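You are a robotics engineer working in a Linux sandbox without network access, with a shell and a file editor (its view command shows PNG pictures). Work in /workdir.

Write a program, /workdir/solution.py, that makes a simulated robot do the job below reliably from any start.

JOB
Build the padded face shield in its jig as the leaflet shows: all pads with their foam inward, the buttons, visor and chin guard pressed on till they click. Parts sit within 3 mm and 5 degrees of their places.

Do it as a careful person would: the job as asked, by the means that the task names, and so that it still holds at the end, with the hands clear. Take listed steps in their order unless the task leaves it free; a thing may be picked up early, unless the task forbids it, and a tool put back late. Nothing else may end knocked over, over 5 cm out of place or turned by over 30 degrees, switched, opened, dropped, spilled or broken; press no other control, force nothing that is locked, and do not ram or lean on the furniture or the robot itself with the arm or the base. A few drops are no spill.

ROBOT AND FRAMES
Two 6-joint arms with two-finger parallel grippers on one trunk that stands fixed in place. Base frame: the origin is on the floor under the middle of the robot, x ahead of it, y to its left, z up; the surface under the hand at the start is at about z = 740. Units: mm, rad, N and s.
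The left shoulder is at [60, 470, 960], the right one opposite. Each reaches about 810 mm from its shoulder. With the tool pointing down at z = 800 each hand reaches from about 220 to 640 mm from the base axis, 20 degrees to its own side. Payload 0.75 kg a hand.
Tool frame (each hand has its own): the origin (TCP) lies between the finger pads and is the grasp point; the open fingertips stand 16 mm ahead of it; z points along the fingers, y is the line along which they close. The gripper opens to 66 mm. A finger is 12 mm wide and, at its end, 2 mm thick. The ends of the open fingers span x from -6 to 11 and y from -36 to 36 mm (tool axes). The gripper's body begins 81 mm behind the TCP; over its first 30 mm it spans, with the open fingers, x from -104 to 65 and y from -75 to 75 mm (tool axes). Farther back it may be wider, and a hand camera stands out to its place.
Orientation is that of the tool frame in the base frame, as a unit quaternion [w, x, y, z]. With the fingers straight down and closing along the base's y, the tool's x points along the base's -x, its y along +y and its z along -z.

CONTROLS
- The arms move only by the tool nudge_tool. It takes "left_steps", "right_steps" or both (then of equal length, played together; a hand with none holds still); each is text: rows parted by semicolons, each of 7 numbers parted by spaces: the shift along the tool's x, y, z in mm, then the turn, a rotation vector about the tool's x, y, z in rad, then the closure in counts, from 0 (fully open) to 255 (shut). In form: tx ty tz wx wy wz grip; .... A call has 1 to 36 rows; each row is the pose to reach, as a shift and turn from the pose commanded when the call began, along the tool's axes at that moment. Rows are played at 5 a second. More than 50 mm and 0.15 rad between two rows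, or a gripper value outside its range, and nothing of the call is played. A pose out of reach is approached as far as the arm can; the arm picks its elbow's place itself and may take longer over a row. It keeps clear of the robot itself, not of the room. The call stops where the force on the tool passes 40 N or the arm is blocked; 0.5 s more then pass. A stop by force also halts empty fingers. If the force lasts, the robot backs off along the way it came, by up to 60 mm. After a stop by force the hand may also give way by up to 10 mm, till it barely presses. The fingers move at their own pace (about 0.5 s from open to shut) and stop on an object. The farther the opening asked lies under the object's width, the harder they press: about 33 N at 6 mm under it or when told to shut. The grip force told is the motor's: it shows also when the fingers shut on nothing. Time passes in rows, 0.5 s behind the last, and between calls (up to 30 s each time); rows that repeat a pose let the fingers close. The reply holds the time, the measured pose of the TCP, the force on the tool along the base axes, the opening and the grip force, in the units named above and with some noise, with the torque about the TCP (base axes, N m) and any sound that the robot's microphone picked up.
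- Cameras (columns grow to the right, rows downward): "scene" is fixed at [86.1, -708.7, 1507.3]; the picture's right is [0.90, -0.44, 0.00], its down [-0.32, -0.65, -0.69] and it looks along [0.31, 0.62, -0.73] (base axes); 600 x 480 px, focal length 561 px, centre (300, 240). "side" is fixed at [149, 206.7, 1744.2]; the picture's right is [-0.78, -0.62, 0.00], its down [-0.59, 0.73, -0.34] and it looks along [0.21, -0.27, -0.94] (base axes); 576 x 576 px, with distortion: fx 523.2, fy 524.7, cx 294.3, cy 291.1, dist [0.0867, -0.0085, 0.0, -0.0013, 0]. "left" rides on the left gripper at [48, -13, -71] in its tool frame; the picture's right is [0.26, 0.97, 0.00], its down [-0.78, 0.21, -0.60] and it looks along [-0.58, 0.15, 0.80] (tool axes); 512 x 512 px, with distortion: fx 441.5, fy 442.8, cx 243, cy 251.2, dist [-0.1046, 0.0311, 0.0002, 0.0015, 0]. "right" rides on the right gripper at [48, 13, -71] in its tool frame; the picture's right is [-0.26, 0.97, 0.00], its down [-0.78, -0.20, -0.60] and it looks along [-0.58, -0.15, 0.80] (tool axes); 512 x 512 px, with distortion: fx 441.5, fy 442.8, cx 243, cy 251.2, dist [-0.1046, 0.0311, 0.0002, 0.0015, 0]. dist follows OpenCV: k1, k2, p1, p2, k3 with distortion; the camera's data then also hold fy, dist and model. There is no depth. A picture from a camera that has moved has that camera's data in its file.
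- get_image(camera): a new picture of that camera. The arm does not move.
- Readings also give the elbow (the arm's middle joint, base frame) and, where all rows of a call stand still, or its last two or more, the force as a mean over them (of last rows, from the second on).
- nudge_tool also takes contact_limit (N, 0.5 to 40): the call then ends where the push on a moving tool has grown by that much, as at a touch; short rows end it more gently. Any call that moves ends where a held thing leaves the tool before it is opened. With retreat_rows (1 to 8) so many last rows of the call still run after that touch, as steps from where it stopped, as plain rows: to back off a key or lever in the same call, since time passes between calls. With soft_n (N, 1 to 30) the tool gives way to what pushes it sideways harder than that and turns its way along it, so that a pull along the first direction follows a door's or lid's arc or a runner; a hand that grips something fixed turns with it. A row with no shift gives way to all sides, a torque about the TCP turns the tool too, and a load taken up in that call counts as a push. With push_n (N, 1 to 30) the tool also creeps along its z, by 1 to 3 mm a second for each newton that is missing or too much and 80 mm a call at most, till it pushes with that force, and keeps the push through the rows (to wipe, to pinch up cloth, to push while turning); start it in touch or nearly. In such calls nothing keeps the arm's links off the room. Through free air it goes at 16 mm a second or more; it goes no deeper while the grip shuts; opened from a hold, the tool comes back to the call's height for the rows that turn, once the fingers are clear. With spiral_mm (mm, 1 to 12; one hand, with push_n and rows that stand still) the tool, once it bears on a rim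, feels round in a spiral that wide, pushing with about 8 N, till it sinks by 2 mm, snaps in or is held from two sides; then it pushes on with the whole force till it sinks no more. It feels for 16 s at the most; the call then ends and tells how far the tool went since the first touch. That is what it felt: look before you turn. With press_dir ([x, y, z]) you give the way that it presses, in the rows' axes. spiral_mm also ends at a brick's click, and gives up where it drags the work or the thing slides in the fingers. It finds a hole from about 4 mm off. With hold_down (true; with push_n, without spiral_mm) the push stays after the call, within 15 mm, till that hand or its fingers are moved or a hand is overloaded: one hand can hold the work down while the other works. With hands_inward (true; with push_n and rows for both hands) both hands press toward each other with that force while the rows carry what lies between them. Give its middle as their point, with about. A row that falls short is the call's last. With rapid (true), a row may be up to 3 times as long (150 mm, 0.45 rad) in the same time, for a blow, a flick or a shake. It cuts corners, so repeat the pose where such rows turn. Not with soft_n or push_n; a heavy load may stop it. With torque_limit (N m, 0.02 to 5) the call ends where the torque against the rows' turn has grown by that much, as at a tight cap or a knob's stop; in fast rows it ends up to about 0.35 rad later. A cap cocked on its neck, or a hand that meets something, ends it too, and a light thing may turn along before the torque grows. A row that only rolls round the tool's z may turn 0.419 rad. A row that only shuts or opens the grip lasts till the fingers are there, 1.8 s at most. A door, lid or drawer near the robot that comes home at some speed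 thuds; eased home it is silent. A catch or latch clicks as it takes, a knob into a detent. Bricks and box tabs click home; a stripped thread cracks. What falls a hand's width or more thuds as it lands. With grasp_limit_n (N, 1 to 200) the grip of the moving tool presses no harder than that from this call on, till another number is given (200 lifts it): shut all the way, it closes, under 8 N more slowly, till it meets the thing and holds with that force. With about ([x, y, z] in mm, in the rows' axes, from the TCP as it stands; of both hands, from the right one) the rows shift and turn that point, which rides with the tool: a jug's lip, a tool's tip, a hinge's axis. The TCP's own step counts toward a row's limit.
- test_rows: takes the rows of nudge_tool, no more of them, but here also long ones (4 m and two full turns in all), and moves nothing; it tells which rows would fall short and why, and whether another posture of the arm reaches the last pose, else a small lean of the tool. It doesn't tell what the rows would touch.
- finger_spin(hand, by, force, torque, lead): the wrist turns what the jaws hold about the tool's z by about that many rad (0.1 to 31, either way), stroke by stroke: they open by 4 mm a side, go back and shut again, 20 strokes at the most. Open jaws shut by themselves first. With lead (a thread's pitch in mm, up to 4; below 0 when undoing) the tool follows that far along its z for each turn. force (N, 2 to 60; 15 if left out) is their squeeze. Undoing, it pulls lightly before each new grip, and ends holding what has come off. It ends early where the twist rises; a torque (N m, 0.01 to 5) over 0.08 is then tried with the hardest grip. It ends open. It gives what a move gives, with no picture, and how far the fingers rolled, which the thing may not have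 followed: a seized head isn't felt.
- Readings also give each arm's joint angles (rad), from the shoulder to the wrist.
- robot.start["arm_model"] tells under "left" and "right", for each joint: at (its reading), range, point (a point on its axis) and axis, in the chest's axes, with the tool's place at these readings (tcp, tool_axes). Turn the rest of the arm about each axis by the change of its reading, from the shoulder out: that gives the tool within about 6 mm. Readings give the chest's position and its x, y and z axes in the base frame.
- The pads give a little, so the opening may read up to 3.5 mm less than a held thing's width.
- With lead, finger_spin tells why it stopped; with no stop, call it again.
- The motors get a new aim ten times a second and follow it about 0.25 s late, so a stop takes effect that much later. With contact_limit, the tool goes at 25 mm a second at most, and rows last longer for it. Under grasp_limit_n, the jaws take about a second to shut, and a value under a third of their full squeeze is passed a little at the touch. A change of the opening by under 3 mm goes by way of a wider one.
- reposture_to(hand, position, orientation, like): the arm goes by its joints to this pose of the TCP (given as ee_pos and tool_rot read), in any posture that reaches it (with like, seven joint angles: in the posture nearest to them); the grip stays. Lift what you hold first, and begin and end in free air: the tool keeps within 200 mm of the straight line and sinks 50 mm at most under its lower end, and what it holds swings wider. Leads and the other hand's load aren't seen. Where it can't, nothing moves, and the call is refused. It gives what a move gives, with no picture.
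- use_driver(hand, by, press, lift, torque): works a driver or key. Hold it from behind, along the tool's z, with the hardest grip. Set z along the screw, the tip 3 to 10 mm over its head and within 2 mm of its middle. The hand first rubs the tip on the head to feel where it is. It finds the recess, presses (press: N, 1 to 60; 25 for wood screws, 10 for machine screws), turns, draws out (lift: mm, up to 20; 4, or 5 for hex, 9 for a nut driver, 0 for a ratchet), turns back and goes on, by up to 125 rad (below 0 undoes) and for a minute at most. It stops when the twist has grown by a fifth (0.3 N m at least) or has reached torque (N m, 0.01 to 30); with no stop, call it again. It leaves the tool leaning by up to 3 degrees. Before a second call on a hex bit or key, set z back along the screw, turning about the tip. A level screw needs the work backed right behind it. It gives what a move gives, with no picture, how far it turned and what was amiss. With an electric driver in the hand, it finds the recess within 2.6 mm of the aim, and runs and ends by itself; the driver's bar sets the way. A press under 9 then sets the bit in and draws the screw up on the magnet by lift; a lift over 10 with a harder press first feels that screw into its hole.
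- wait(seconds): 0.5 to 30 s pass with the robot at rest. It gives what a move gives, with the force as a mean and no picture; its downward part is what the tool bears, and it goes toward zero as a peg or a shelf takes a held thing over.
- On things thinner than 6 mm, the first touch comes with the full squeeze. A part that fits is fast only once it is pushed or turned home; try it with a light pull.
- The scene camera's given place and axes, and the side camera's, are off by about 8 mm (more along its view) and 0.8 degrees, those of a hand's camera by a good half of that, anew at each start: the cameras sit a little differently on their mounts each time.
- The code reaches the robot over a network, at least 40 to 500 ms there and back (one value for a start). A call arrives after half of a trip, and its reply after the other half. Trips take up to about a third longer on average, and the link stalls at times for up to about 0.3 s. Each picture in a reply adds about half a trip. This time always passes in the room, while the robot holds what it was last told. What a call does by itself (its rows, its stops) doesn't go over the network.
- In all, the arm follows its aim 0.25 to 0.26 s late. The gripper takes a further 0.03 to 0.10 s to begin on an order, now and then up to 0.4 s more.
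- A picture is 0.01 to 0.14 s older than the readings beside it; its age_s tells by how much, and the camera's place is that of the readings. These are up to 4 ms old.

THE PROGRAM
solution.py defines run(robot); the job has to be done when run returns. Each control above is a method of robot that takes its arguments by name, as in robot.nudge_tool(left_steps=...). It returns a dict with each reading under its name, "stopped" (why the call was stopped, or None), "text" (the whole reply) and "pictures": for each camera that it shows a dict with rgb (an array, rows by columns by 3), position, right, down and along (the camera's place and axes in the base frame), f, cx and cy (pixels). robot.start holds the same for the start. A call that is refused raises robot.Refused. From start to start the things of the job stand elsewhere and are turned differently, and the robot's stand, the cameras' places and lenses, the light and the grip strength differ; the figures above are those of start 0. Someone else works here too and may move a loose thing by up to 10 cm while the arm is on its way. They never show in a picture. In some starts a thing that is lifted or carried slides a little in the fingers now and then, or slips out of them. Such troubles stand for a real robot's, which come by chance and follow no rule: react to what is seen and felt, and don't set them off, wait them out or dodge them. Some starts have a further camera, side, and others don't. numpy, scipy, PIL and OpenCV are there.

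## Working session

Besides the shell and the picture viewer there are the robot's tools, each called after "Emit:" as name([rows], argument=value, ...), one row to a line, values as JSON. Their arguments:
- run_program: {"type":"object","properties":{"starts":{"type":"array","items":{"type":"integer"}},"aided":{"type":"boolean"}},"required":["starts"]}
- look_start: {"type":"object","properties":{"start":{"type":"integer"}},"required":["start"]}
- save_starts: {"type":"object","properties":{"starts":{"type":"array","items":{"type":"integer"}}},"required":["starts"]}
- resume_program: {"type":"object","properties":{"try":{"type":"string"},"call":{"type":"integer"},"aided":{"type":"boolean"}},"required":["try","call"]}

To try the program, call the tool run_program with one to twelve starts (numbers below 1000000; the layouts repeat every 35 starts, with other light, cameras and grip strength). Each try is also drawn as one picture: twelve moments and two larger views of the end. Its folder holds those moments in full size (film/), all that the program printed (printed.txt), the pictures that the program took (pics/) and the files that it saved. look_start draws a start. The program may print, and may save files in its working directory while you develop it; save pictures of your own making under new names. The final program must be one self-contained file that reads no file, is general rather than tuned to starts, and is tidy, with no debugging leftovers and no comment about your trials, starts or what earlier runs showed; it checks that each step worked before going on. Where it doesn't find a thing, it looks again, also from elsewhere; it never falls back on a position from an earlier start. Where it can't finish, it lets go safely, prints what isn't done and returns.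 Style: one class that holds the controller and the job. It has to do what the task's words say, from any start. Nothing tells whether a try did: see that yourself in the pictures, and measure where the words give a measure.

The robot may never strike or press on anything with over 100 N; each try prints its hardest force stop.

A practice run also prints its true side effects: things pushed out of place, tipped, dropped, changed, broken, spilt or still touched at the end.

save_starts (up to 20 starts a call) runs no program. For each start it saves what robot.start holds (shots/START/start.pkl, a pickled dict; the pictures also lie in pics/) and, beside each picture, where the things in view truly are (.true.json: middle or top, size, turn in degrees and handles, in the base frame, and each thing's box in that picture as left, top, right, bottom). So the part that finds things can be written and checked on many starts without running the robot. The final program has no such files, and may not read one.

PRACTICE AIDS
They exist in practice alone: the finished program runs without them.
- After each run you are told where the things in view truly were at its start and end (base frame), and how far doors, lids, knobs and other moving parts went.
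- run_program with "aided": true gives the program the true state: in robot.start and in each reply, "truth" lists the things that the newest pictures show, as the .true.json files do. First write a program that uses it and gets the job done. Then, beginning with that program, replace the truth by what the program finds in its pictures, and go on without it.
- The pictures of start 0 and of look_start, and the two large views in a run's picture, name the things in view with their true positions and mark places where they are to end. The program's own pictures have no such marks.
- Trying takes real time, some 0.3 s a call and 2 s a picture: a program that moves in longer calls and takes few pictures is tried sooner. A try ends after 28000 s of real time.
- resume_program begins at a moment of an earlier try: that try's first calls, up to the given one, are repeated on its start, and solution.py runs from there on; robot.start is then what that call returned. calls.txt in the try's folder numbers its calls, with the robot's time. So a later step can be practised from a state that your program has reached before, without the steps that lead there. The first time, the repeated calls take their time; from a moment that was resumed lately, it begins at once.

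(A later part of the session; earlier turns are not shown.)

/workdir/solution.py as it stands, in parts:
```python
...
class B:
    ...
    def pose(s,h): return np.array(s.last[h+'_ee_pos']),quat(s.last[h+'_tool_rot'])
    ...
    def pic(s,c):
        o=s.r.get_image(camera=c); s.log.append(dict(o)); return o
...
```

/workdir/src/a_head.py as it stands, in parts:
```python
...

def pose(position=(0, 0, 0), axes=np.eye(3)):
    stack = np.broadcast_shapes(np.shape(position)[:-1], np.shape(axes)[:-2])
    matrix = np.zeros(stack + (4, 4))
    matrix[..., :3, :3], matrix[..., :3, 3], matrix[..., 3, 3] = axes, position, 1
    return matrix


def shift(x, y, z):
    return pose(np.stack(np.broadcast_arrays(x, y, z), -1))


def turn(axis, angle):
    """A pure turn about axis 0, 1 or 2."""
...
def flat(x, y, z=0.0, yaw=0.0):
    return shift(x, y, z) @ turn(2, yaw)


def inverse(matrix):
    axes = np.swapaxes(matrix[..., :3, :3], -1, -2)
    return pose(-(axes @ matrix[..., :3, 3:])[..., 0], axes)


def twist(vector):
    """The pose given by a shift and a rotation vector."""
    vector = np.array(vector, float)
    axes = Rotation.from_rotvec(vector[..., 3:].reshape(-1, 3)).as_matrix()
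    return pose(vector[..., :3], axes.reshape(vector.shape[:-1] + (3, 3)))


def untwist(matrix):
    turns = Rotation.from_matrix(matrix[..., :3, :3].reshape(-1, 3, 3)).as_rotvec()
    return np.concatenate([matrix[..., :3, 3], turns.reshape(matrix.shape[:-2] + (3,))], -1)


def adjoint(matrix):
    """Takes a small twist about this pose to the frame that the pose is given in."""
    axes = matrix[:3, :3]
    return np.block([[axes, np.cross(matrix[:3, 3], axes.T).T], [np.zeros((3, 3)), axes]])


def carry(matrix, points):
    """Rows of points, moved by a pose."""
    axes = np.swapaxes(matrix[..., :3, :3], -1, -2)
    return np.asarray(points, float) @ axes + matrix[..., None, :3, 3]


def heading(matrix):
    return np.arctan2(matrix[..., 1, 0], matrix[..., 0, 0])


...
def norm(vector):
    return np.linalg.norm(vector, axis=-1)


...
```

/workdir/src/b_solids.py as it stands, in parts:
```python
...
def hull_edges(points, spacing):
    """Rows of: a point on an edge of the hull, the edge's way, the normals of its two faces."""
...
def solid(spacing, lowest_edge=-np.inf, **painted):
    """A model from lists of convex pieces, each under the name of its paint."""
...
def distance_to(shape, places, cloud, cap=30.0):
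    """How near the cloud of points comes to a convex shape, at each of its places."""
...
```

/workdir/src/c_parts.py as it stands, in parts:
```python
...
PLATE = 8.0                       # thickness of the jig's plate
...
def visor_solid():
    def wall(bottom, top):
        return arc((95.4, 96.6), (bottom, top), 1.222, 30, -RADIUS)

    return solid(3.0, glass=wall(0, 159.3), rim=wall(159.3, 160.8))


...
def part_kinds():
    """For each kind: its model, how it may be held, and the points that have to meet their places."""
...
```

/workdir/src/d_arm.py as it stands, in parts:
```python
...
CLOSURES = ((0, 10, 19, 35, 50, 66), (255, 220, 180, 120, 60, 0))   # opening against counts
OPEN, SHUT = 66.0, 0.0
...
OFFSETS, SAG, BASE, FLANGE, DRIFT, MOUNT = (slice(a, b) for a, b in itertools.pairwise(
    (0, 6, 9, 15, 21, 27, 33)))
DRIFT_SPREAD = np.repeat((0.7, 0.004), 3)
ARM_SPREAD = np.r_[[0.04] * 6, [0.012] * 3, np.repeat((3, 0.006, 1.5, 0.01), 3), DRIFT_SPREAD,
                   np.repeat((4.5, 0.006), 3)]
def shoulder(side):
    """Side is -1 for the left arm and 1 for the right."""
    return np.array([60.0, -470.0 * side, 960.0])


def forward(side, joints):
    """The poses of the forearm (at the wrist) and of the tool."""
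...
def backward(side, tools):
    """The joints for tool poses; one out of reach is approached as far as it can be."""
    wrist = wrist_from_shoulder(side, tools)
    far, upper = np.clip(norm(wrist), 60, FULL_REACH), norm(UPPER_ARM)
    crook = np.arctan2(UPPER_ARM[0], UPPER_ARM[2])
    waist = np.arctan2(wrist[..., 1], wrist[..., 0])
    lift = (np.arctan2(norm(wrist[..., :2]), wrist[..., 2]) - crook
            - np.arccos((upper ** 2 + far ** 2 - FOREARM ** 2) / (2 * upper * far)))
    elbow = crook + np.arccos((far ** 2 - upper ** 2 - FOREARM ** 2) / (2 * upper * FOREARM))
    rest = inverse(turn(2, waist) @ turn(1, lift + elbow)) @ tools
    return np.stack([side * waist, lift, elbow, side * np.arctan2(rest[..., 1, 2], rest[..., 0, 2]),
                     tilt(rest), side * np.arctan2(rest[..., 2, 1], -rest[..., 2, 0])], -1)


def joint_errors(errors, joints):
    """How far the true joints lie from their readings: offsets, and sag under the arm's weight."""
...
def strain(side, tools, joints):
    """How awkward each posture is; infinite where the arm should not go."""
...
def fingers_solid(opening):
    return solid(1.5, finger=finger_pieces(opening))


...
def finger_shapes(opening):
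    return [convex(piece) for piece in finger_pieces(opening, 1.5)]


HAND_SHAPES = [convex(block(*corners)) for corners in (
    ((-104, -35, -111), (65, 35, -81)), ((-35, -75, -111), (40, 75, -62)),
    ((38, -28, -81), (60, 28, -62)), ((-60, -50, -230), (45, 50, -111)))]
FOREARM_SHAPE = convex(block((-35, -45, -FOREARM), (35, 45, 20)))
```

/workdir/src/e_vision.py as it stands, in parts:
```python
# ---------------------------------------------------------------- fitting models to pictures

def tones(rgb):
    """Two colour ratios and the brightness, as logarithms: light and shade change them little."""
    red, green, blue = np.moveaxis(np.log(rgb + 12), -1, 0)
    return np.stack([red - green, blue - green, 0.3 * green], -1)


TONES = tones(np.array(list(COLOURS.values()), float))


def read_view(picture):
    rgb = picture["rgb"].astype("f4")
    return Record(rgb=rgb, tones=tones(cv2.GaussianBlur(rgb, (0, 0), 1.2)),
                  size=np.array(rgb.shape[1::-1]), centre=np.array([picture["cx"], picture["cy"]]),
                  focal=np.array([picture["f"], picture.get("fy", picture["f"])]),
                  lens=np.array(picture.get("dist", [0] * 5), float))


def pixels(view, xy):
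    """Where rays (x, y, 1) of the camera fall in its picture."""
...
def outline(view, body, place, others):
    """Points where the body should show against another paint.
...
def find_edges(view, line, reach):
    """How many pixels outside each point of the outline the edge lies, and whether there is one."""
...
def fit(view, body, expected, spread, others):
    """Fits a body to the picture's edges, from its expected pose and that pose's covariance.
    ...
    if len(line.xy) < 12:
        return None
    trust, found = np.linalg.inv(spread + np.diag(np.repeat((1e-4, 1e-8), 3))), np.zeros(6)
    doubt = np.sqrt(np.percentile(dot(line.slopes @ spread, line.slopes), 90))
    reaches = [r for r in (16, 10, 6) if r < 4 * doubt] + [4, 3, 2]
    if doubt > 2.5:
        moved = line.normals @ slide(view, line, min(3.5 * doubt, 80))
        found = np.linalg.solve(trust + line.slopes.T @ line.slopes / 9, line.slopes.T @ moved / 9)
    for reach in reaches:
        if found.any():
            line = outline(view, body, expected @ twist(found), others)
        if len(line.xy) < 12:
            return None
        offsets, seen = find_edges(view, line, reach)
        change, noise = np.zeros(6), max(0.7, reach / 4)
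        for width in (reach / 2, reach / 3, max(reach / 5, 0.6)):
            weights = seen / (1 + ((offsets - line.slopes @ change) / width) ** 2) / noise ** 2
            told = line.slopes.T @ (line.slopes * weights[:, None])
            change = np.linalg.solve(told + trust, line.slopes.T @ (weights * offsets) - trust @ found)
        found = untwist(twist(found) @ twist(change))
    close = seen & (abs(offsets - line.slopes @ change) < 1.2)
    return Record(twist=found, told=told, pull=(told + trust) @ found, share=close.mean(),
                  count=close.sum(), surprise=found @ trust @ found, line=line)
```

```bash
cd /workdir; sed -i 's/glass=wall(0, 159.3)/glass=wall(-0.6, 159.2)/; s/rim=wall(159.3, 160.8)/rim=wall(159.2, 160.8)/' src/c_parts.py
python3 - <<'E'
s=open('/workdir/src/e_vision.py').read()
a=s.index("    for reach in reaches:")
s=s[:a]+'''    for reach in reaches:
        if found.any():
            line = outline(view, body, expected @ twist(found), others)
        if len(line.xy) < 12:
            return None
        offsets, seen = find_edges(view, line, reach)
        misfit = offsets
        for width in (reach / 2, reach / 3, max(reach / 5, 0.6)):
            weights = seen / (1 + (misfit / width) ** 2) / max(0.7, reach / 4) ** 2
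            common = weights / (weights.sum() + BLOOM ** -2)
            weighted = weights[:, None] * (line.slopes - common @ line.slopes)
            told = weighted.T @ line.slopes
            change = np.linalg.solve(told + trust, weighted.T @ offsets - trust @ found)
            misfit = offsets - line.slopes @ change
            misfit -= common @ misfit
        found = untwist(twist(found) @ twist(change))
    close = seen & (abs(misfit) < 1.2)
    return Record(twist=found, told=told, pull=(told + trust) @ found, share=close.mean(),
                  count=close.sum(), surprise=found @ trust @ found, line=line)


'''
s=s.replace('''TONES = tones(np.array(list(COLOURS.values()), float))
''','''TONES = tones(np.array(list(COLOURS.values()), float))
BLOOM = 0.3                       # pixels by which a whole outline may look too wide or too narrow
''')
open('/workdir/src/e_vision.py','w').write(s)
E
cat > src/g_class.py <<'E'
# ---------------------------------------------------------------- the controller and the job

ON_TABLE = (0.15, 0.002)          # how far a resting part may be off in height and in tilt
MODEL_ERROR = np.diag(np.repeat((0.12, 0.0012), 3) ** 2)
LEADS = np.array([(3, 22, 5, 7, 11, 8), (-3, -7, -14, -7, -4, -8)]) / 1000
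SUBSETS = np.array(list(itertools.product((False, True), repeat=6)))
UPWARD = shift(0, 0, 1) - np.eye(4)


def raised(place, height):
    return place + np.multiply.outer(height, UPWARD)


def planar(distance, angle):
    """The spread of a resting part that may be off by this distance and angle."""
    return np.array([distance, distance, ON_TABLE[0], ON_TABLE[1], ON_TABLE[1], angle])


class ShieldBuilder:
    """Finds the parts, and fits them one after the other as the leaflet shows."""

    def __init__(self, robot):
        self.robot, self.kinds = robot, part_kinds()
        self.state, self.spread = np.zeros(0), np.zeros((0, 0))
        self.things, self.clutter = [], np.zeros((0, 3))
        self.arms = [self.new_arm("left", -1), self.new_arm("right", 1)]

    # ------------------------------------------------------------ what is known

    def new_slot(self, spread):
        """Makes room in the filter for entries with these standard deviations."""
        slot = slice(len(self.state), len(self.state) + len(spread))
        self.state = np.pad(self.state, (0, len(spread)))
        self.spread = np.pad(self.spread, (0, len(spread)))
        self.spread[slot, slot] = np.diag(np.square(spread))
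        return slot

    def new_arm(self, name, side):
        start = self.robot.start
        joints, picture = np.delete(start[f"{name}_joint angles"], 2), start["pictures"][name]
        u, _, v = np.linalg.svd(np.transpose([picture[axis] for axis in ("right", "down", "along")]))
        camera = inverse(forward(side, joints)[1]) @ pose(picture["position"], u @ v)
        return Record(name=name, side=side, slot=self.new_slot(ARM_SPREAD), camera=camera,
                      joints=joints, aim=joints - LEADS.mean(0), aim_known=False, leads=LEADS.copy(),
                      opening=OPEN, gap=start[f"{name}_finger_gap"], load=None, force=np.zeros(3))

    def new_thing(self, name, place, spread):
        thing = Record(name=name, kind=self.kinds[name], solid=self.kinds[name].solid, place=place,
                       holder=None, base=None, fitted=False, slot=self.new_slot(spread))
        self.things.append(thing)
        return thing

    def links(self, arm, joints=None, state=None):
        """The true poses of the forearm and of the tool at these joint readings."""
        joints = arm.joints if joints is None else joints
        errors = (self.state if state is None else state)[..., arm.slot]
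        forearm, tool = forward(arm.side, joints + joint_errors(errors, joints))
        base = pose(shoulder(arm.side)) @ twist(errors[..., BASE]) @ pose(-shoulder(arm.side))
        return base @ forearm, base @ tool @ twist(errors[..., FLANGE] + errors[..., DRIFT])

    def tool(self, arm, joints=None, state=None):
        return self.links(arm, joints, state)[1]

    def eye(self, arm, joints=None, state=None):
        errors = (self.state if state is None else state)[..., arm.slot]
        return self.tool(arm, joints, state) @ arm.camera @ twist(errors[..., MOUNT])

    def postures(self, arm, tools):
        """The joint readings that put the tool truly at these poses, and their strain."""
        errors = self.state[arm.slot]
        base = pose(shoulder(arm.side)) @ twist(errors[BASE]) @ pose(-shoulder(arm.side))
        bare = inverse(base) @ tools @ inverse(twist(errors[FLANGE] + errors[DRIFT]))
        true = backward(arm.side, bare)
        joints = true - joint_errors(errors, true - joint_errors(errors, true))
        return joints, strain(arm.side, bare, true)

    def where(self, thing, state=None):
        own = thing.place @ twist((self.state if state is None else state)[..., thing.slot])
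        if thing.holder:
            return self.tool(thing.holder, state=state) @ own
        return self.where(thing.base, state) @ own if thing.base else own

    def anchor(self, thing, place, holder=None, base=None):
        """Forgets what was known of a thing's pose, and puts it in a hand, on a base or by itself."""
        thing.place, thing.holder, thing.base = place, holder, base
        self.state[thing.slot] = self.spread[thing.slot] = self.spread[:, thing.slot] = 0
        for arm in self.arms:
            if arm is holder or arm.load is thing:
                arm.load = thing if arm is holder else None

    def loosen(self, thing, spread, about=np.eye(4)):
        """Allows for a move of the thing, along and about the axes of a pose in its own frame."""
        moves = adjoint(about) * spread
        self.spread[thing.slot, thing.slot] += moves @ moves.T

    def note(self, reply):
        """Takes in the readings. What was learnt of a hand's drift fades as its arm moves."""
        for arm in self.arms:
            joints = np.delete(reply[f"{arm.name}_joint angles"], 2)
            kept = np.exp(-norm(joints - arm.joints) / 0.5)
            drift = np.arange(len(self.state))[arm.slot][DRIFT]
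            self.state[drift] *= kept
            self.spread[drift] *= kept
            self.spread[:, drift] *= kept
            self.spread[drift, drift] += (1 - kept ** 2) * DRIFT_SPREAD ** 2
            arm.joints, arm.gap = joints, reply[f"{arm.name}_finger_gap"]
            arm.force = np.array(reply[f"{arm.name}_contact_force"])
        return reply

    # ------------------------------------------------------------ looking

    def bodies(self, arm, without=None):
        """All that this hand's camera may see, as solids with their poses in its frame."""
        bodies = [(fingers_solid(round(a.gap * 2) / 2), self.tool(a)) for a in self.arms]
        bodies += [(thing.solid, self.where(thing)) for thing in self.things if thing is not without]
        to_eye = inverse(self.eye(arm))
        return [(body, to_eye @ place) for body, place in bodies]

    def measure(self, arm, view, body, world_pose, others, least_share=0.5):
        """Fits a body whose pose is a function of the filter's state, and learns from a good fit."""
        nudge = 1e-5
        states = self.state + nudge * np.eye(len(self.state) + 1, len(self.state), -1)
        seen = inverse(self.eye(arm, state=states)) @ world_pose(states)
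        slopes = untwist(inverse(seen[0]) @ seen[1:]).T / nudge
        shared = self.spread @ slopes.T
        found = fit(view, body, seen[0], slopes @ shared, others)
        if found:
            found.good = found.share > least_share and found.count >= 12 and found.surprise < 40
        if found and found.good:
            soften = np.linalg.inv(np.eye(6) + found.told @ MODEL_ERROR)
            told, pull = soften @ found.told, soften @ found.pull
            gain = shared @ np.linalg.inv(np.eye(6) + told @ slopes @ shared)
            self.state += gain @ pull
            self.spread -= gain @ told @ shared.T
            self.spread = (self.spread + self.spread.T) / 2
        return found

    def track(self, arm, view, thing):
        return self.measure(arm, view, thing.solid, lambda state: self.where(thing, state),
                            self.bodies(arm, without=thing))

    def snap(self, arm):
        return read_view(self.robot.get_image(camera=arm.name)["pictures"][arm.name])

    def look(self, arm, things):
        """Takes a picture and tracks these things in it, in turn. Gives those that were seen."""
        arm.view = self.snap(arm)
        fits = [self.track(arm, arm.view, thing) for thing in things]
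        return [thing for thing, found in zip(things, fits) if found and found.good]

    def find_mount(self, arm, view):
        """Learns from the open fingers how the camera sits on the hand."""
        found = self.measure(arm, view, fingers_solid(OPEN), lambda s: self.tool(arm, state=s), [])
        return bool(found and found.good)

    # ------------------------------------------------------------ moving

    def play(self, arm, aims, pace=1.0):
        """Leads the arm's aim through these joint angles. Gives the last reply."""
        path = [arm.aim]
        for aim in aims:
            tools = forward(arm.side, np.linspace(path[-1], aim, 21))[1]
            steps = 20 * untwist(inverse(tools[:-1]) @ tools[1:])
            rows = max(norm(steps[:, :3]).max() / 44, norm(steps[:, 3:]).max() / 0.13) / pace
            path += list(np.linspace(path[-1], aim, int(rows) + 2)[1:])
        closure = round(np.interp(arm.opening, *CLOSURES))
        for first in range(0, len(path) - 1, 18):
            tools = forward(arm.side, np.array(path[first:first + 19]))[1]
            rows = ";".join(" ".join(f"{value:.5f}" for value in row) + f" {closure}"
                            for row in untwist(inverse(tools[0]) @ tools[1:]))
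            reply = self.note(self.robot.nudge_tool(**{f"{arm.name}_steps": rows}))
            arm.aim = path[first:first + 19][-1]
            if reply["stopped"] or "out of reach" in reply["text"]:
                arm.aim, arm.aim_known = arm.joints, False
                break
        return reply

    def reset_aim(self, arm):
        """Gives the arm an absolute pose, so that its aim is known again. Needs free air."""
        tool = forward(arm.side, arm.aim)[1]
        self.note(self.robot.reposture_to(
            hand=arm.name, position=tool[:3, 3].tolist(), like=np.insert(arm.aim, 2, 0).tolist(),
            orientation=np.roll(Rotation.from_matrix(tool[:3, :3]).as_quat(), 1).tolist()))
        arm.aim_known = True

    def fingers(self, arm, opening):
        arm.opening = opening
        return self.play(arm, [arm.aim] * 3)

    def step(self, arm, change, pace=1.0, learn=True):
        """Turns the joints by this much. Friction makes each stop short of its aim by its lead."""
        moving, way = change != 0, (change > 0).astype(int)
        aim = arm.joints + change - np.where(moving, arm.leads[way, range(6)], arm.leads.mean(0))
        reply = self.play(arm, [aim], pace)
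        if learn and arm.aim_known:
            arm.leads[way[moving], moving] = (arm.joints - aim)[moving]
        return reply

    def correction(self, arm, goal, keys):
        """The turns of the joints that bring the keys (points of the tool) nearest to the goal.

        Each joint that is moved lands a little off, so only those are moved that are worth it.
        Gives them with the size of the error that there is now.
        """
        joints = self.postures(arm, goal)[0]
        tools = self.tool(arm, np.vstack([joints + 1e-4 * np.eye(6), arm.joints]))
        errors = (carry(tools, keys) - carry(goal, keys)) * (1, 1, 0.35) / np.sqrt(len(keys))
        errors = np.c_[errors.reshape(7, -1), 25 * untwist(inverse(goal) @ tools)[:, 3:]]
        slopes, off = errors[:6].T / 1e-4, arm.joints - joints
        changes = -(np.linalg.pinv(slopes * SUBSETS[:, None], 1e-6) @ (slopes @ off)) * SUBSETS
        costs = (norm((off + changes) @ slopes.T) ** 2 + SUBSETS @ (0.001 * norm(slopes.T)) ** 2
                 + (3 * norm(changes + off * SUBSETS)) ** 2)
        return changes[np.argmin(costs)], norm(errors[6])

    def settle(self, arm, goal, keys, tolerance=0.45, rounds=8):
        """Brings the tool to the goal in free air. Gives the error that is left."""
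        for done in range(rounds + 1):
            change, error = self.correction(arm, goal, keys)
            if error < tolerance or not change.any() or done == rounds:
                return error
            self.step(arm, change, pace=0.4)

    # ------------------------------------------------------------ keeping clear

    def obstacles(self, arm, without=()):
        """Points on everything that this arm must not touch."""
        other = self.arms[arm is self.arms[0]]
        forearm, tool = self.links(other)
        clouds = [carry(self.where(thing), thing.solid.cloud) for thing in self.things
                  if thing.holder is not arm and not any(thing is t for t in without)]
        return np.vstack([self.clutter, carry(tool, HAND_CLOUD), carry(forearm, FOREARM_CLOUD),
                          *clouds])

    def room(self, arm, joints, opening, cloud):
        """For each posture, the free room round the fingers and round the rest of the arm."""
        forearm, tool = self.links(arm, joints)
        fingers = [distance_to(shape, tool, cloud) for shape in finger_shapes(round(opening))]
        bulk = [distance_to(FOREARM_SHAPE, forearm, cloud)]
        for shape in HAND_SHAPES:
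            bulk += [distance_to(shape, tool, cloud),
                     carry(tool, shape.corners)[..., 2].min(1) - TABLE - PLATE / 2]
        return np.min(fingers, 0), np.min(bulk, 0)

    def path_room(self, arm, joints, cloud):
        """The free room round the arm and its load at each posture."""
        tool = self.tool(arm, joints)
        rooms = [*self.room(arm, joints, arm.gap, cloud), carry(tool, [(3, 0, 16)])[:, 0, 2] - TABLE]
        if arm.load:
            places = tool @ inverse(self.tool(arm)) @ self.where(arm.load)
            hull = arm.load.solid.hull
            rooms += [distance_to(hull, places, cloud),
                      carry(places, hull.corners)[..., 2].min(1) - TABLE]
        return np.min(rooms, 0)

    def travel(self, arm, goal):
        """Takes the tool to a pose, rising on the way as far as is needed to stay clear."""
        cloud, here, end = self.obstacles(arm), self.tool(arm), self.postures(arm, goal)[0]
        wanted = min(20, *self.path_room(arm, np.array([arm.joints, end]), cloud) - 1)
        lowest, routes = min(here[2, 3], goal[2, 3]), []
        for level in lowest + np.array([0, 30, 60, 100, 150, 200, 260, 330]):
            tops = [raised(p, max(level - p[2, 3], 0)) for p in (here, goal)]
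            stops = [arm.joints, *self.postures(arm, np.array(tops))[0], end]
            path = np.vstack([np.linspace(a, b, int(abs(b - a).max() / 0.04) + 2)
                              for a, b in itertools.pairwise(stops)])
            routes.append((self.path_room(arm, path, cloud).min(), stops))
            if routes[-1][0] >= wanted:
                break
        room, stops = max(routes, key=lambda route: route[0])
        if room < min(wanted, 4):
            raise RuntimeError(f"the {arm.name} arm has no free way")
        stops = [b for a, b in itertools.pairwise(stops) if abs(b - a).max() > 0.003]
        aims = [b - arm.leads[(b > a).astype(int), range(6)]
                for a, b in itertools.pairwise([arm.joints] + stops)]
        if aims:
            self.play(arm, aims, pace=0.7 if arm.load else 1.0)


E
cat >> src/d_arm.py <<'E'
E
python3 - <<'E'
s=open('/workdir/src/d_arm.py').read()
s=s.rstrip()+'''
HAND_CLOUD = np.vstack([hull_edges(shape.corners, 20)[:, 0]
                        for shape in HAND_SHAPES + finger_shapes(OPEN)])
FOREARM_CLOUD = hull_edges(FOREARM_SHAPE.corners, 25)[:, 0]


'''
open('/workdir/src/d_arm.py','w').write(s)
E
cat > tools/mk.sh <<'E'
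#!/bin/bash
# usage: mk.sh [dev files...]  -> solution.py
cd /workdir; cat src/[a-y]*.py > solution.py
if [ $# -eq 0 ]; then cat src/z_run.py >> solution.py; else for f in "$@"; do cat tools/$f.py >> solution.py; done; fi
python3 -c "import ast;ast.parse(open('solution.py').read())"
E
chmod +x tools/mk.sh
cat > tools/dev.py <<'E'
import pickle,time
np.set_printoptions(linewidth=220,suppress=True,precision=2)
NAMES={'shield frame':('frame',90,(-14.45,0)),'back strap':('strap',90,(16,0)),'strap button':('button',0,(0,0)),'wide pad':('wide pad',180,(0,-5)),'temple pad':('temple pad',180,(0,-5)),'shield visor':('visor',90,(31.7,0)),'chin guard':('chin guard',90,(11.5,0))}
def from_truth(t):
    n,a,(x,y)=NAMES[t['name']]; c=t['centre']
    return n,flat(c[0],c[1],c[2]-t['size'][2]/2,np.radians(t['yaw']+a))@shift(x,y,0)
def show(P): 
    return '(%.1f %.1f %.1f | %.1f %.1f yaw %.1f)'%(*P[:3,3],*np.degrees([np.arcsin(P[2,1]),-np.arcsin(P[2,0]),heading(P)]))
class Tap:
    """robot wrapper that logs"""
    def __init__(s,r): s.r=r; s.start=r.start; s.Refused=r.Refused; s.log=[]; s.n=0; s.truth={}
    def __getattr__(s,k):
        f=getattr(s.r,k)
        def g(**kw):
            o=f(**kw); s.n+=1; s.last=o
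            s.log.append((k,kw,{a:b for a,b in o.items() if a!='pictures'}))
            extra=[l for l in o['text'].split('\n') if not l.startswith(('left','right','time_s','chest'))]
            if k!='get_image' and (o['stopped'] or extra): print('   #%d'%s.n,k,o['stopped'],extra)
            return o
        return g
class Dev(ShieldBuilder):
    verbose=1
    def __init__(s,robot):
        super().__init__(Tap(robot)); s.steps=[]; s.np=0; s.marks=[]; s.pics=[]
    def seed(s):
        for t in s.robot.start['truth']:
            if t['name'] in NAMES:
                n,P=from_truth(t); P[2,3]=TABLE; s.new_thing(n,P,planar(2,0.03))
    def snap(s,arm):
        s.flush(); pic=s.robot.get_image(camera=arm.name)['pictures'][arm.name]; s.np+=1
        s.cur=read_view(pic); s.marks=[]; s.curname='o%03d_%s'%(s.np,arm.name[0])
        s.pics.append(dict(pic={k:v for k,v in pic.items() if k!='rgb'},jpg=cv2.imencode('.png',pic['rgb'])[1] if s.keep else None,hand=arm.name,joints=[a.joints for a in s.arms],gaps=[a.gap for a in s.arms],n=s.robot.n))
        print(' pic',s.curname,'#%d'%s.robot.n,show(s.tool(arm)),'gap',arm.gap)
        return s.cur
    keep=False; cur=None
    def flush(s):
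        if s.cur is None: return
        im=cv2.resize((255*(s.cur.rgb/255)**0.75).astype(np.uint8)[...,::-1],None,fx=2,fy=2,interpolation=cv2.INTER_CUBIC)
        for f in s.marks:
            for u in pixels(s.cur,f.line.xy): cv2.circle(im,tuple(((u+0.5)*2-0.5).round().astype(int).tolist()),1,(255,0,255) if f.good else (255,255,0),-1)
        cv2.imwrite(s.curname+'.jpg',im[::-1,::-1],[cv2.IMWRITE_JPEG_QUALITY,88]); s.cur=None
    def measure(s,arm,view,body,wp,others,**kw):
        f=super().measure(arm,view,body,wp,others,**kw)
        name=next((k for k,v in s.kinds.items() if v.solid is body),'fingers')
        if f:
            s.marks.append(f)
            if s.verbose: print('    ',name,'ok ' if f.good else 'BAD','share %.2f n %d surprise %.1f'%(f.share,f.count,f.surprise),f.twist[:3],np.degrees(f.twist[3:]))
        return f
    def step(s,arm,change,**kw):
        q=arm.joints; a0=arm.aim; o=super().step(arm,change,**kw)
        s.steps.append((arm.name,q,change,arm.aim,arm.joints,kw.get('learn',True),a0))
        if s.verbose>1: print('      step want',(change*1000).round(1),'miss',((arm.joints-q-change)*1000).round(1),'F',arm.force)
        return o
    def settle(s,arm,goal,keys,**kw):
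        n=s.robot.n; e=super().settle(arm,goal,keys,**kw)
        if s.verbose: print('   settle %d calls, left %.2f'%(s.robot.n-n,e),(carry(s.tool(arm),keys)-carry(goal,keys)).mean(0))
        return e
    def save(s):
        s.flush(); pickle.dump(dict(log=s.robot.log,steps=s.steps,pics=s.pics,state=s.state),open('log.pkl','wb'))
    def view_pose(s,arm,target,dist,yaw,pitch):
        T=turn(2,yaw)@turn(1,np.pi+pitch); C=T@arm.camera
        T[:3,3]=np.array(target)-C[:3,3]-C[:3,2]*dist; return T
E
cat > tools/x1.py <<'E'
def run(robot):
    b=Dev(robot); b.verbose=2
    try:
        L,R=b.arms
        for a in b.arms:
            b.find_mount(a,read_view(robot.start['pictures'][a.name])); print(b.state[a.slot][MOUNT])
            q=a.joints; b.reset_aim(a); print('reset',(a.joints-q)*1000,(a.joints-a.aim)*1000)
        b.seed(); jig=b.new_thing('jig',flat(460,29,TABLE),planar(4,0.01))
        b.travel(R,flat(300,-450,1050)@turn(1,np.pi))
        for d,yaw,p in ((300,-0.6,0),(220,-1.4,0),(220,0.2,0.2),(260,-0.8,-0.3),(180,-0.6,0.2)):
            T=b.view_pose(L,(460,29,748),d,yaw,p); print(b.postures(L,T))
            if b.postures(L,T)[1]<9: b.travel(L,T); b.look(L,[jig]+b.things[:-1])
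        print(b.state[L.slot],show(b.where(jig)))
        rng=np.random.default_rng(0); keys=np.array([[3,0,13.]])
        for P,yaw,lean in (((390,100),-0.8,0.),((530,40),0,-0.55),((460,100),np.pi/2,0.3),((340,40),2,0)):
            T=flat(*P,800,yaw)@turn(1,np.pi+lean); print(b.postures(L,T)); 
            if b.postures(L,T)[1]>9: continue
            b.travel(L,raised(T,40)); b.settle(L,T,keys); b.look(L,[jig])
            for k in range(3): b.settle(L,shift(*rng.normal(0,1,2),0)@T,keys)
            for dz in (-4,-8,-12): b.settle(L,raised(T,dz),keys)
        # press on the plate
        b.fingers(L,SHUT)
        for P,yaw,lean in (((440,70),-0.8,0.),((490,30),0,-0.5),((460,50),np.pi/2,0.5)):
            T=flat(*P,748+19,yaw)@turn(1,np.pi+lean); print(b.postures(L,T))
            if b.postures(L,T)[1]>9: continue
            b.travel(L,raised(T,30)); b.settle(L,raised(T,3),keys); b.look(L,[jig]); A=forward(L.side,L.aim)[1]
            for d in [(0,0,-z) for z in range(3,37,4)]+[(5,0,-25),(-5,0,-25),(0,5,-25),(0,-5,-25),(0,0,-10)]:
                o=b.play(L,[backward(L.side,shift(*d)@A)]); print(d,'tip',carry(b.tool(L),[(3,0,16)])[0],'aim-q',((L.aim-L.joints)*1000).round(),'F',L.force,o['left_torque'])
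                b.steps.append(('press',L.aim,L.joints,L.force,o['left_torque']))
                if not L.aim_known: break
                if d[2]==-35: b.look(L,[jig])
            b.step(L,b.postures(L,raised(T,40))[0]-L.joints,learn=False); print('lifted',(L.aim-L.joints)*1000)
            if not L.aim_known: q=L.joints; b.reset_aim(L); print('reset',(L.joints-q)*1000)
    finally: b.save()
E
tools/mk.sh dev x1; python3 -c "
import time;t=time.time()
exec(open('solution.py').read()); k=part_kinds(); print(time.time()-t,{n:(len(v.solid.points),len(v.solid.cloud),len(v.solid.hull.planes)) for n,v in k.items()})
q=np.array([.5,.3,1,.2,1.1,-.4]); print(backward(-1,forward(-1,q)[1]))
"
```

```text
1.3500335216522217 {'jig': (1527, 1767, 45), 'frame': (6164, 2071, 104), 'strap': (1728, 792, 62), 'button': (640, 456, 82), 'wide pad': (896, 584, 39), 'temple pad': (800, 504, 35), 'visor': (7440, 1974, 35), 'chin guard': (732, 422, 11)}
[ 0.5  0.3  1.   0.2  1.1 -0.4]
```

Emit:
run_program(starts=[2], aided=true)

```text
start 2: the program ran to its end; ended at 236 s after 238 calls; force stops 0; side effects: none; picture: runs/009_start2/film.png
truly, at the start (base frame, mm): shield frame middle [361.0, 318.0, 753.0], turned -173.0 degrees; back strap middle [602.0, 263.0, 747.0], turned -157.0 degrees; wide pad middle [393.0, -267.0, 749.0], turned 103.0 degrees; wide pad middle [546.0, -312.0, 749.0], turned -154.0 degrees; wide pad middle [434.0, -364.0, 749.0], turned 175.0 degrees; wide pad middle [320.0, -200.0, 749.0], turned 105.0 degrees; temple pad middle [416.0, -134.0, 749.0], turned -134.0 degrees; temple pad middle [352.0, -360.0, 749.0], turned 53.0 degrees; strap button middle [250.0, -16.0, 746.0], turned 155.0 degrees; strap button middle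 [466.0, -140.0, 746.0], turned 55.0 degrees; shield visor middle [668.0, -247.0, 820.0], turned -83.0 degrees; chin guard middle [630.0, -50.0, 747.0], turned -117.0 degrees; clip packet middle [410.0, -530.0, 751.0], turned -95.0 degrees; ear saver bundle middle [320.0, -580.0, 750.0], turned -86.0 degrees; pad packet middle [510.0, -590.0, 751.0], turned -95.0 degrees
truly, at the end (base frame, mm): shield frame middle [361.0, 318.0, 753.0], turned -173.0 degrees; back strap middle [602.0, 263.0, 747.0], turned -157.0 degrees; wide pad middle [393.0, -267.0, 749.0], turned 103.0 degrees; wide pad middle [546.0, -312.0, 749.0], turned -154.0 degrees; wide pad middle [434.0, -364.0, 749.0], turned 175.0 degrees; wide pad middle [320.0, -200.0, 749.0], turned 105.0 degrees; temple pad middle [416.0, -134.0, 749.0], turned -134.0 degrees; temple pad middle [352.0, -360.0, 749.0], turned 53.0 degrees; strap button middle [250.0, -16.0, 746.0], turned 155.0 degrees; strap button middle [466.0, -140.0, 746.0], turned 55.0 degrees; shield visor middle [668.0, -247.0, 820.0], turned -83.0 degrees; chin guard middle [630.0, -50.0, 747.0], turned -117.0 degrees; ear saver bundle middle [320.0, -580.0, 750.0], turned -86.0 degrees; clip packet middle [410.0, -530.0, 751.0], turned -95.0 degrees; leaflet middle [805.0, 133.0, 873.0], turned -88.0 degrees; elastic roll middle [410.0, -630.0, 750.0], turned -90.0 degrees
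 step want [-0.   1.6  0.   4.7 -0.  -3.9] miss [ 0.  -0.6  0.  -1.7 -4.  -3.1] F [-8.8  5.8  3.3]
      step want [-0.  -0.  -0.   1.1  4.7  3.9] miss [ 0.   2.  -1.   0.9 -4.7 -3.9] F [ 0.2 -0.8 -3.3]
      step want [-0.   0.  -0.  -0.   4.4  2.8] miss [ 0.   0.   0.   0.  -4.4 -2.8] F [ 6.1 -5.3 -4.4]
      step want [-0.   0.  -0.  -0.   4.4  2.8] miss [ 0.   0.   0.   9.   2.6 -2.8] F [-2.9  0.6 -2.6]
      step want [-0.   0.  -0.  -9.2 -2.6  3. ] miss [ 0.   0.   0.   9.2  2.6 -1. ] F [ 2.5 -1.6 -2.2]
   settle 8 calls, left 1.35 [-0.84 -1.01 -0.06]
 pic o011_l #222 (459.2 49.1 769.9 | 0.5 -29.1 yaw -89.6) gap 0.0
(0, 0, -3) tip [459.77  38.52 757.43] aim-q [  0. -25.  -2.   2. -10.  -2.] F [-1.1  1.7 -0.1] [0.16, 0.17, -0.23]
(0, 0, -7) tip [461.47  37.51 758.04] aim-q [  0. -17.  -2.   2.  -7.  -4.] F [-2.9  1.9  3.4] [0.03, 0.33, -0.17]
(0, 0, -11) tip [462.19  37.73 757.92] aim-q [  0.  -9.  -3.  10. -10.  -8.] F [-6.1  4.5  5.3] [0.11, 0.25, -0.18]
(0, 0, -15) tip [462.46  37.85 753.67] aim-q [  0. -10.  -1.  12. -10.  -8.] F [-7.5  5.8  5. ] [0.19, 0.21, -0.25]
(0, 0, -19) tip [462.52  37.71 751.23] aim-q [  0.  -7.  -2.  12. -10.  -8.] F [-6.3  5.6  6.5] [0.18, 0.2, -0.24]
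(0, 0, -23) tip [462.93  38.32 750.35] aim-q [  2.  -1.  -3.  13. -16. -12.] F [-12.1  11.1  11.9] [0.19, 0.21, -0.22]
(0, 0, -27) tip [463.75  36.92 750.41] aim-q [  2.   4.  -0.  12. -20. -13.] F [-15.7  15.4  18. ] [0.21, 0.17, -0.17]
(0, 0, -31) tip [464.9  36.5 750.7] aim-q [  4.  11.   1.  10. -25. -15.] F [-18.3  18.3  22.9] [0.19, 0.14, -0.15]
(0, 0, -35) tip [464.57  35.91 750.04] aim-q [  4.  17.  -0.   8. -30. -13.] F [-13.8  16.5  26.2] [0.23, 0.43, -0.27]
 pic o012_l #232 (464.4 46.6 762.3 | -0.5 -30.3 yaw -90.1) gap 0.0
(5, 0, -25) tip [467.1   34.9  750.58] aim-q [ -2.   1.  -3.   3. -13.  -5.] F [-15.9  14.   13.7] [-0.08, -0.15, 0.17]
(-5, 0, -25) tip [466.71  35.71 750.17] aim-q [  8. -12.  19.   3.  -6.  -8.] F [ 9.9 -7.2  5.9] [0.06, 0.17, -0.21]
(0, 5, -25) tip [467.25  35.38 750.89] aim-q [ -6.  -8.  14.   3.   5. -12.] F [ 4.7 -6.1  4.6] [-0.05, -0.37, 0.13]
(0, -5, -25) tip [467.62  35.07 750.76] aim-q [ 10.   3.  -5.   6. -10.  -3.] F [-14.3  14.2  14.2] [-0.08, -0.12, 0.15]
(0, 0, -10) tip [466.07  35.04 750.77] aim-q [  0. -36.  18.   2.   3.  -4.] F [11.3 -8.7 -4.4] [-0.22, -0.28, 0.17]
      step want [  0.6 -98.6  20.8 -66.6  83.5  75.2] miss [-2.6 -1.4  1.2 -0.4 -1.5  0.8] F [11.1 -8.3 -6.4]
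lifted [  5.63 -48.77  11.05  -1.63   2.51   2.52]
```

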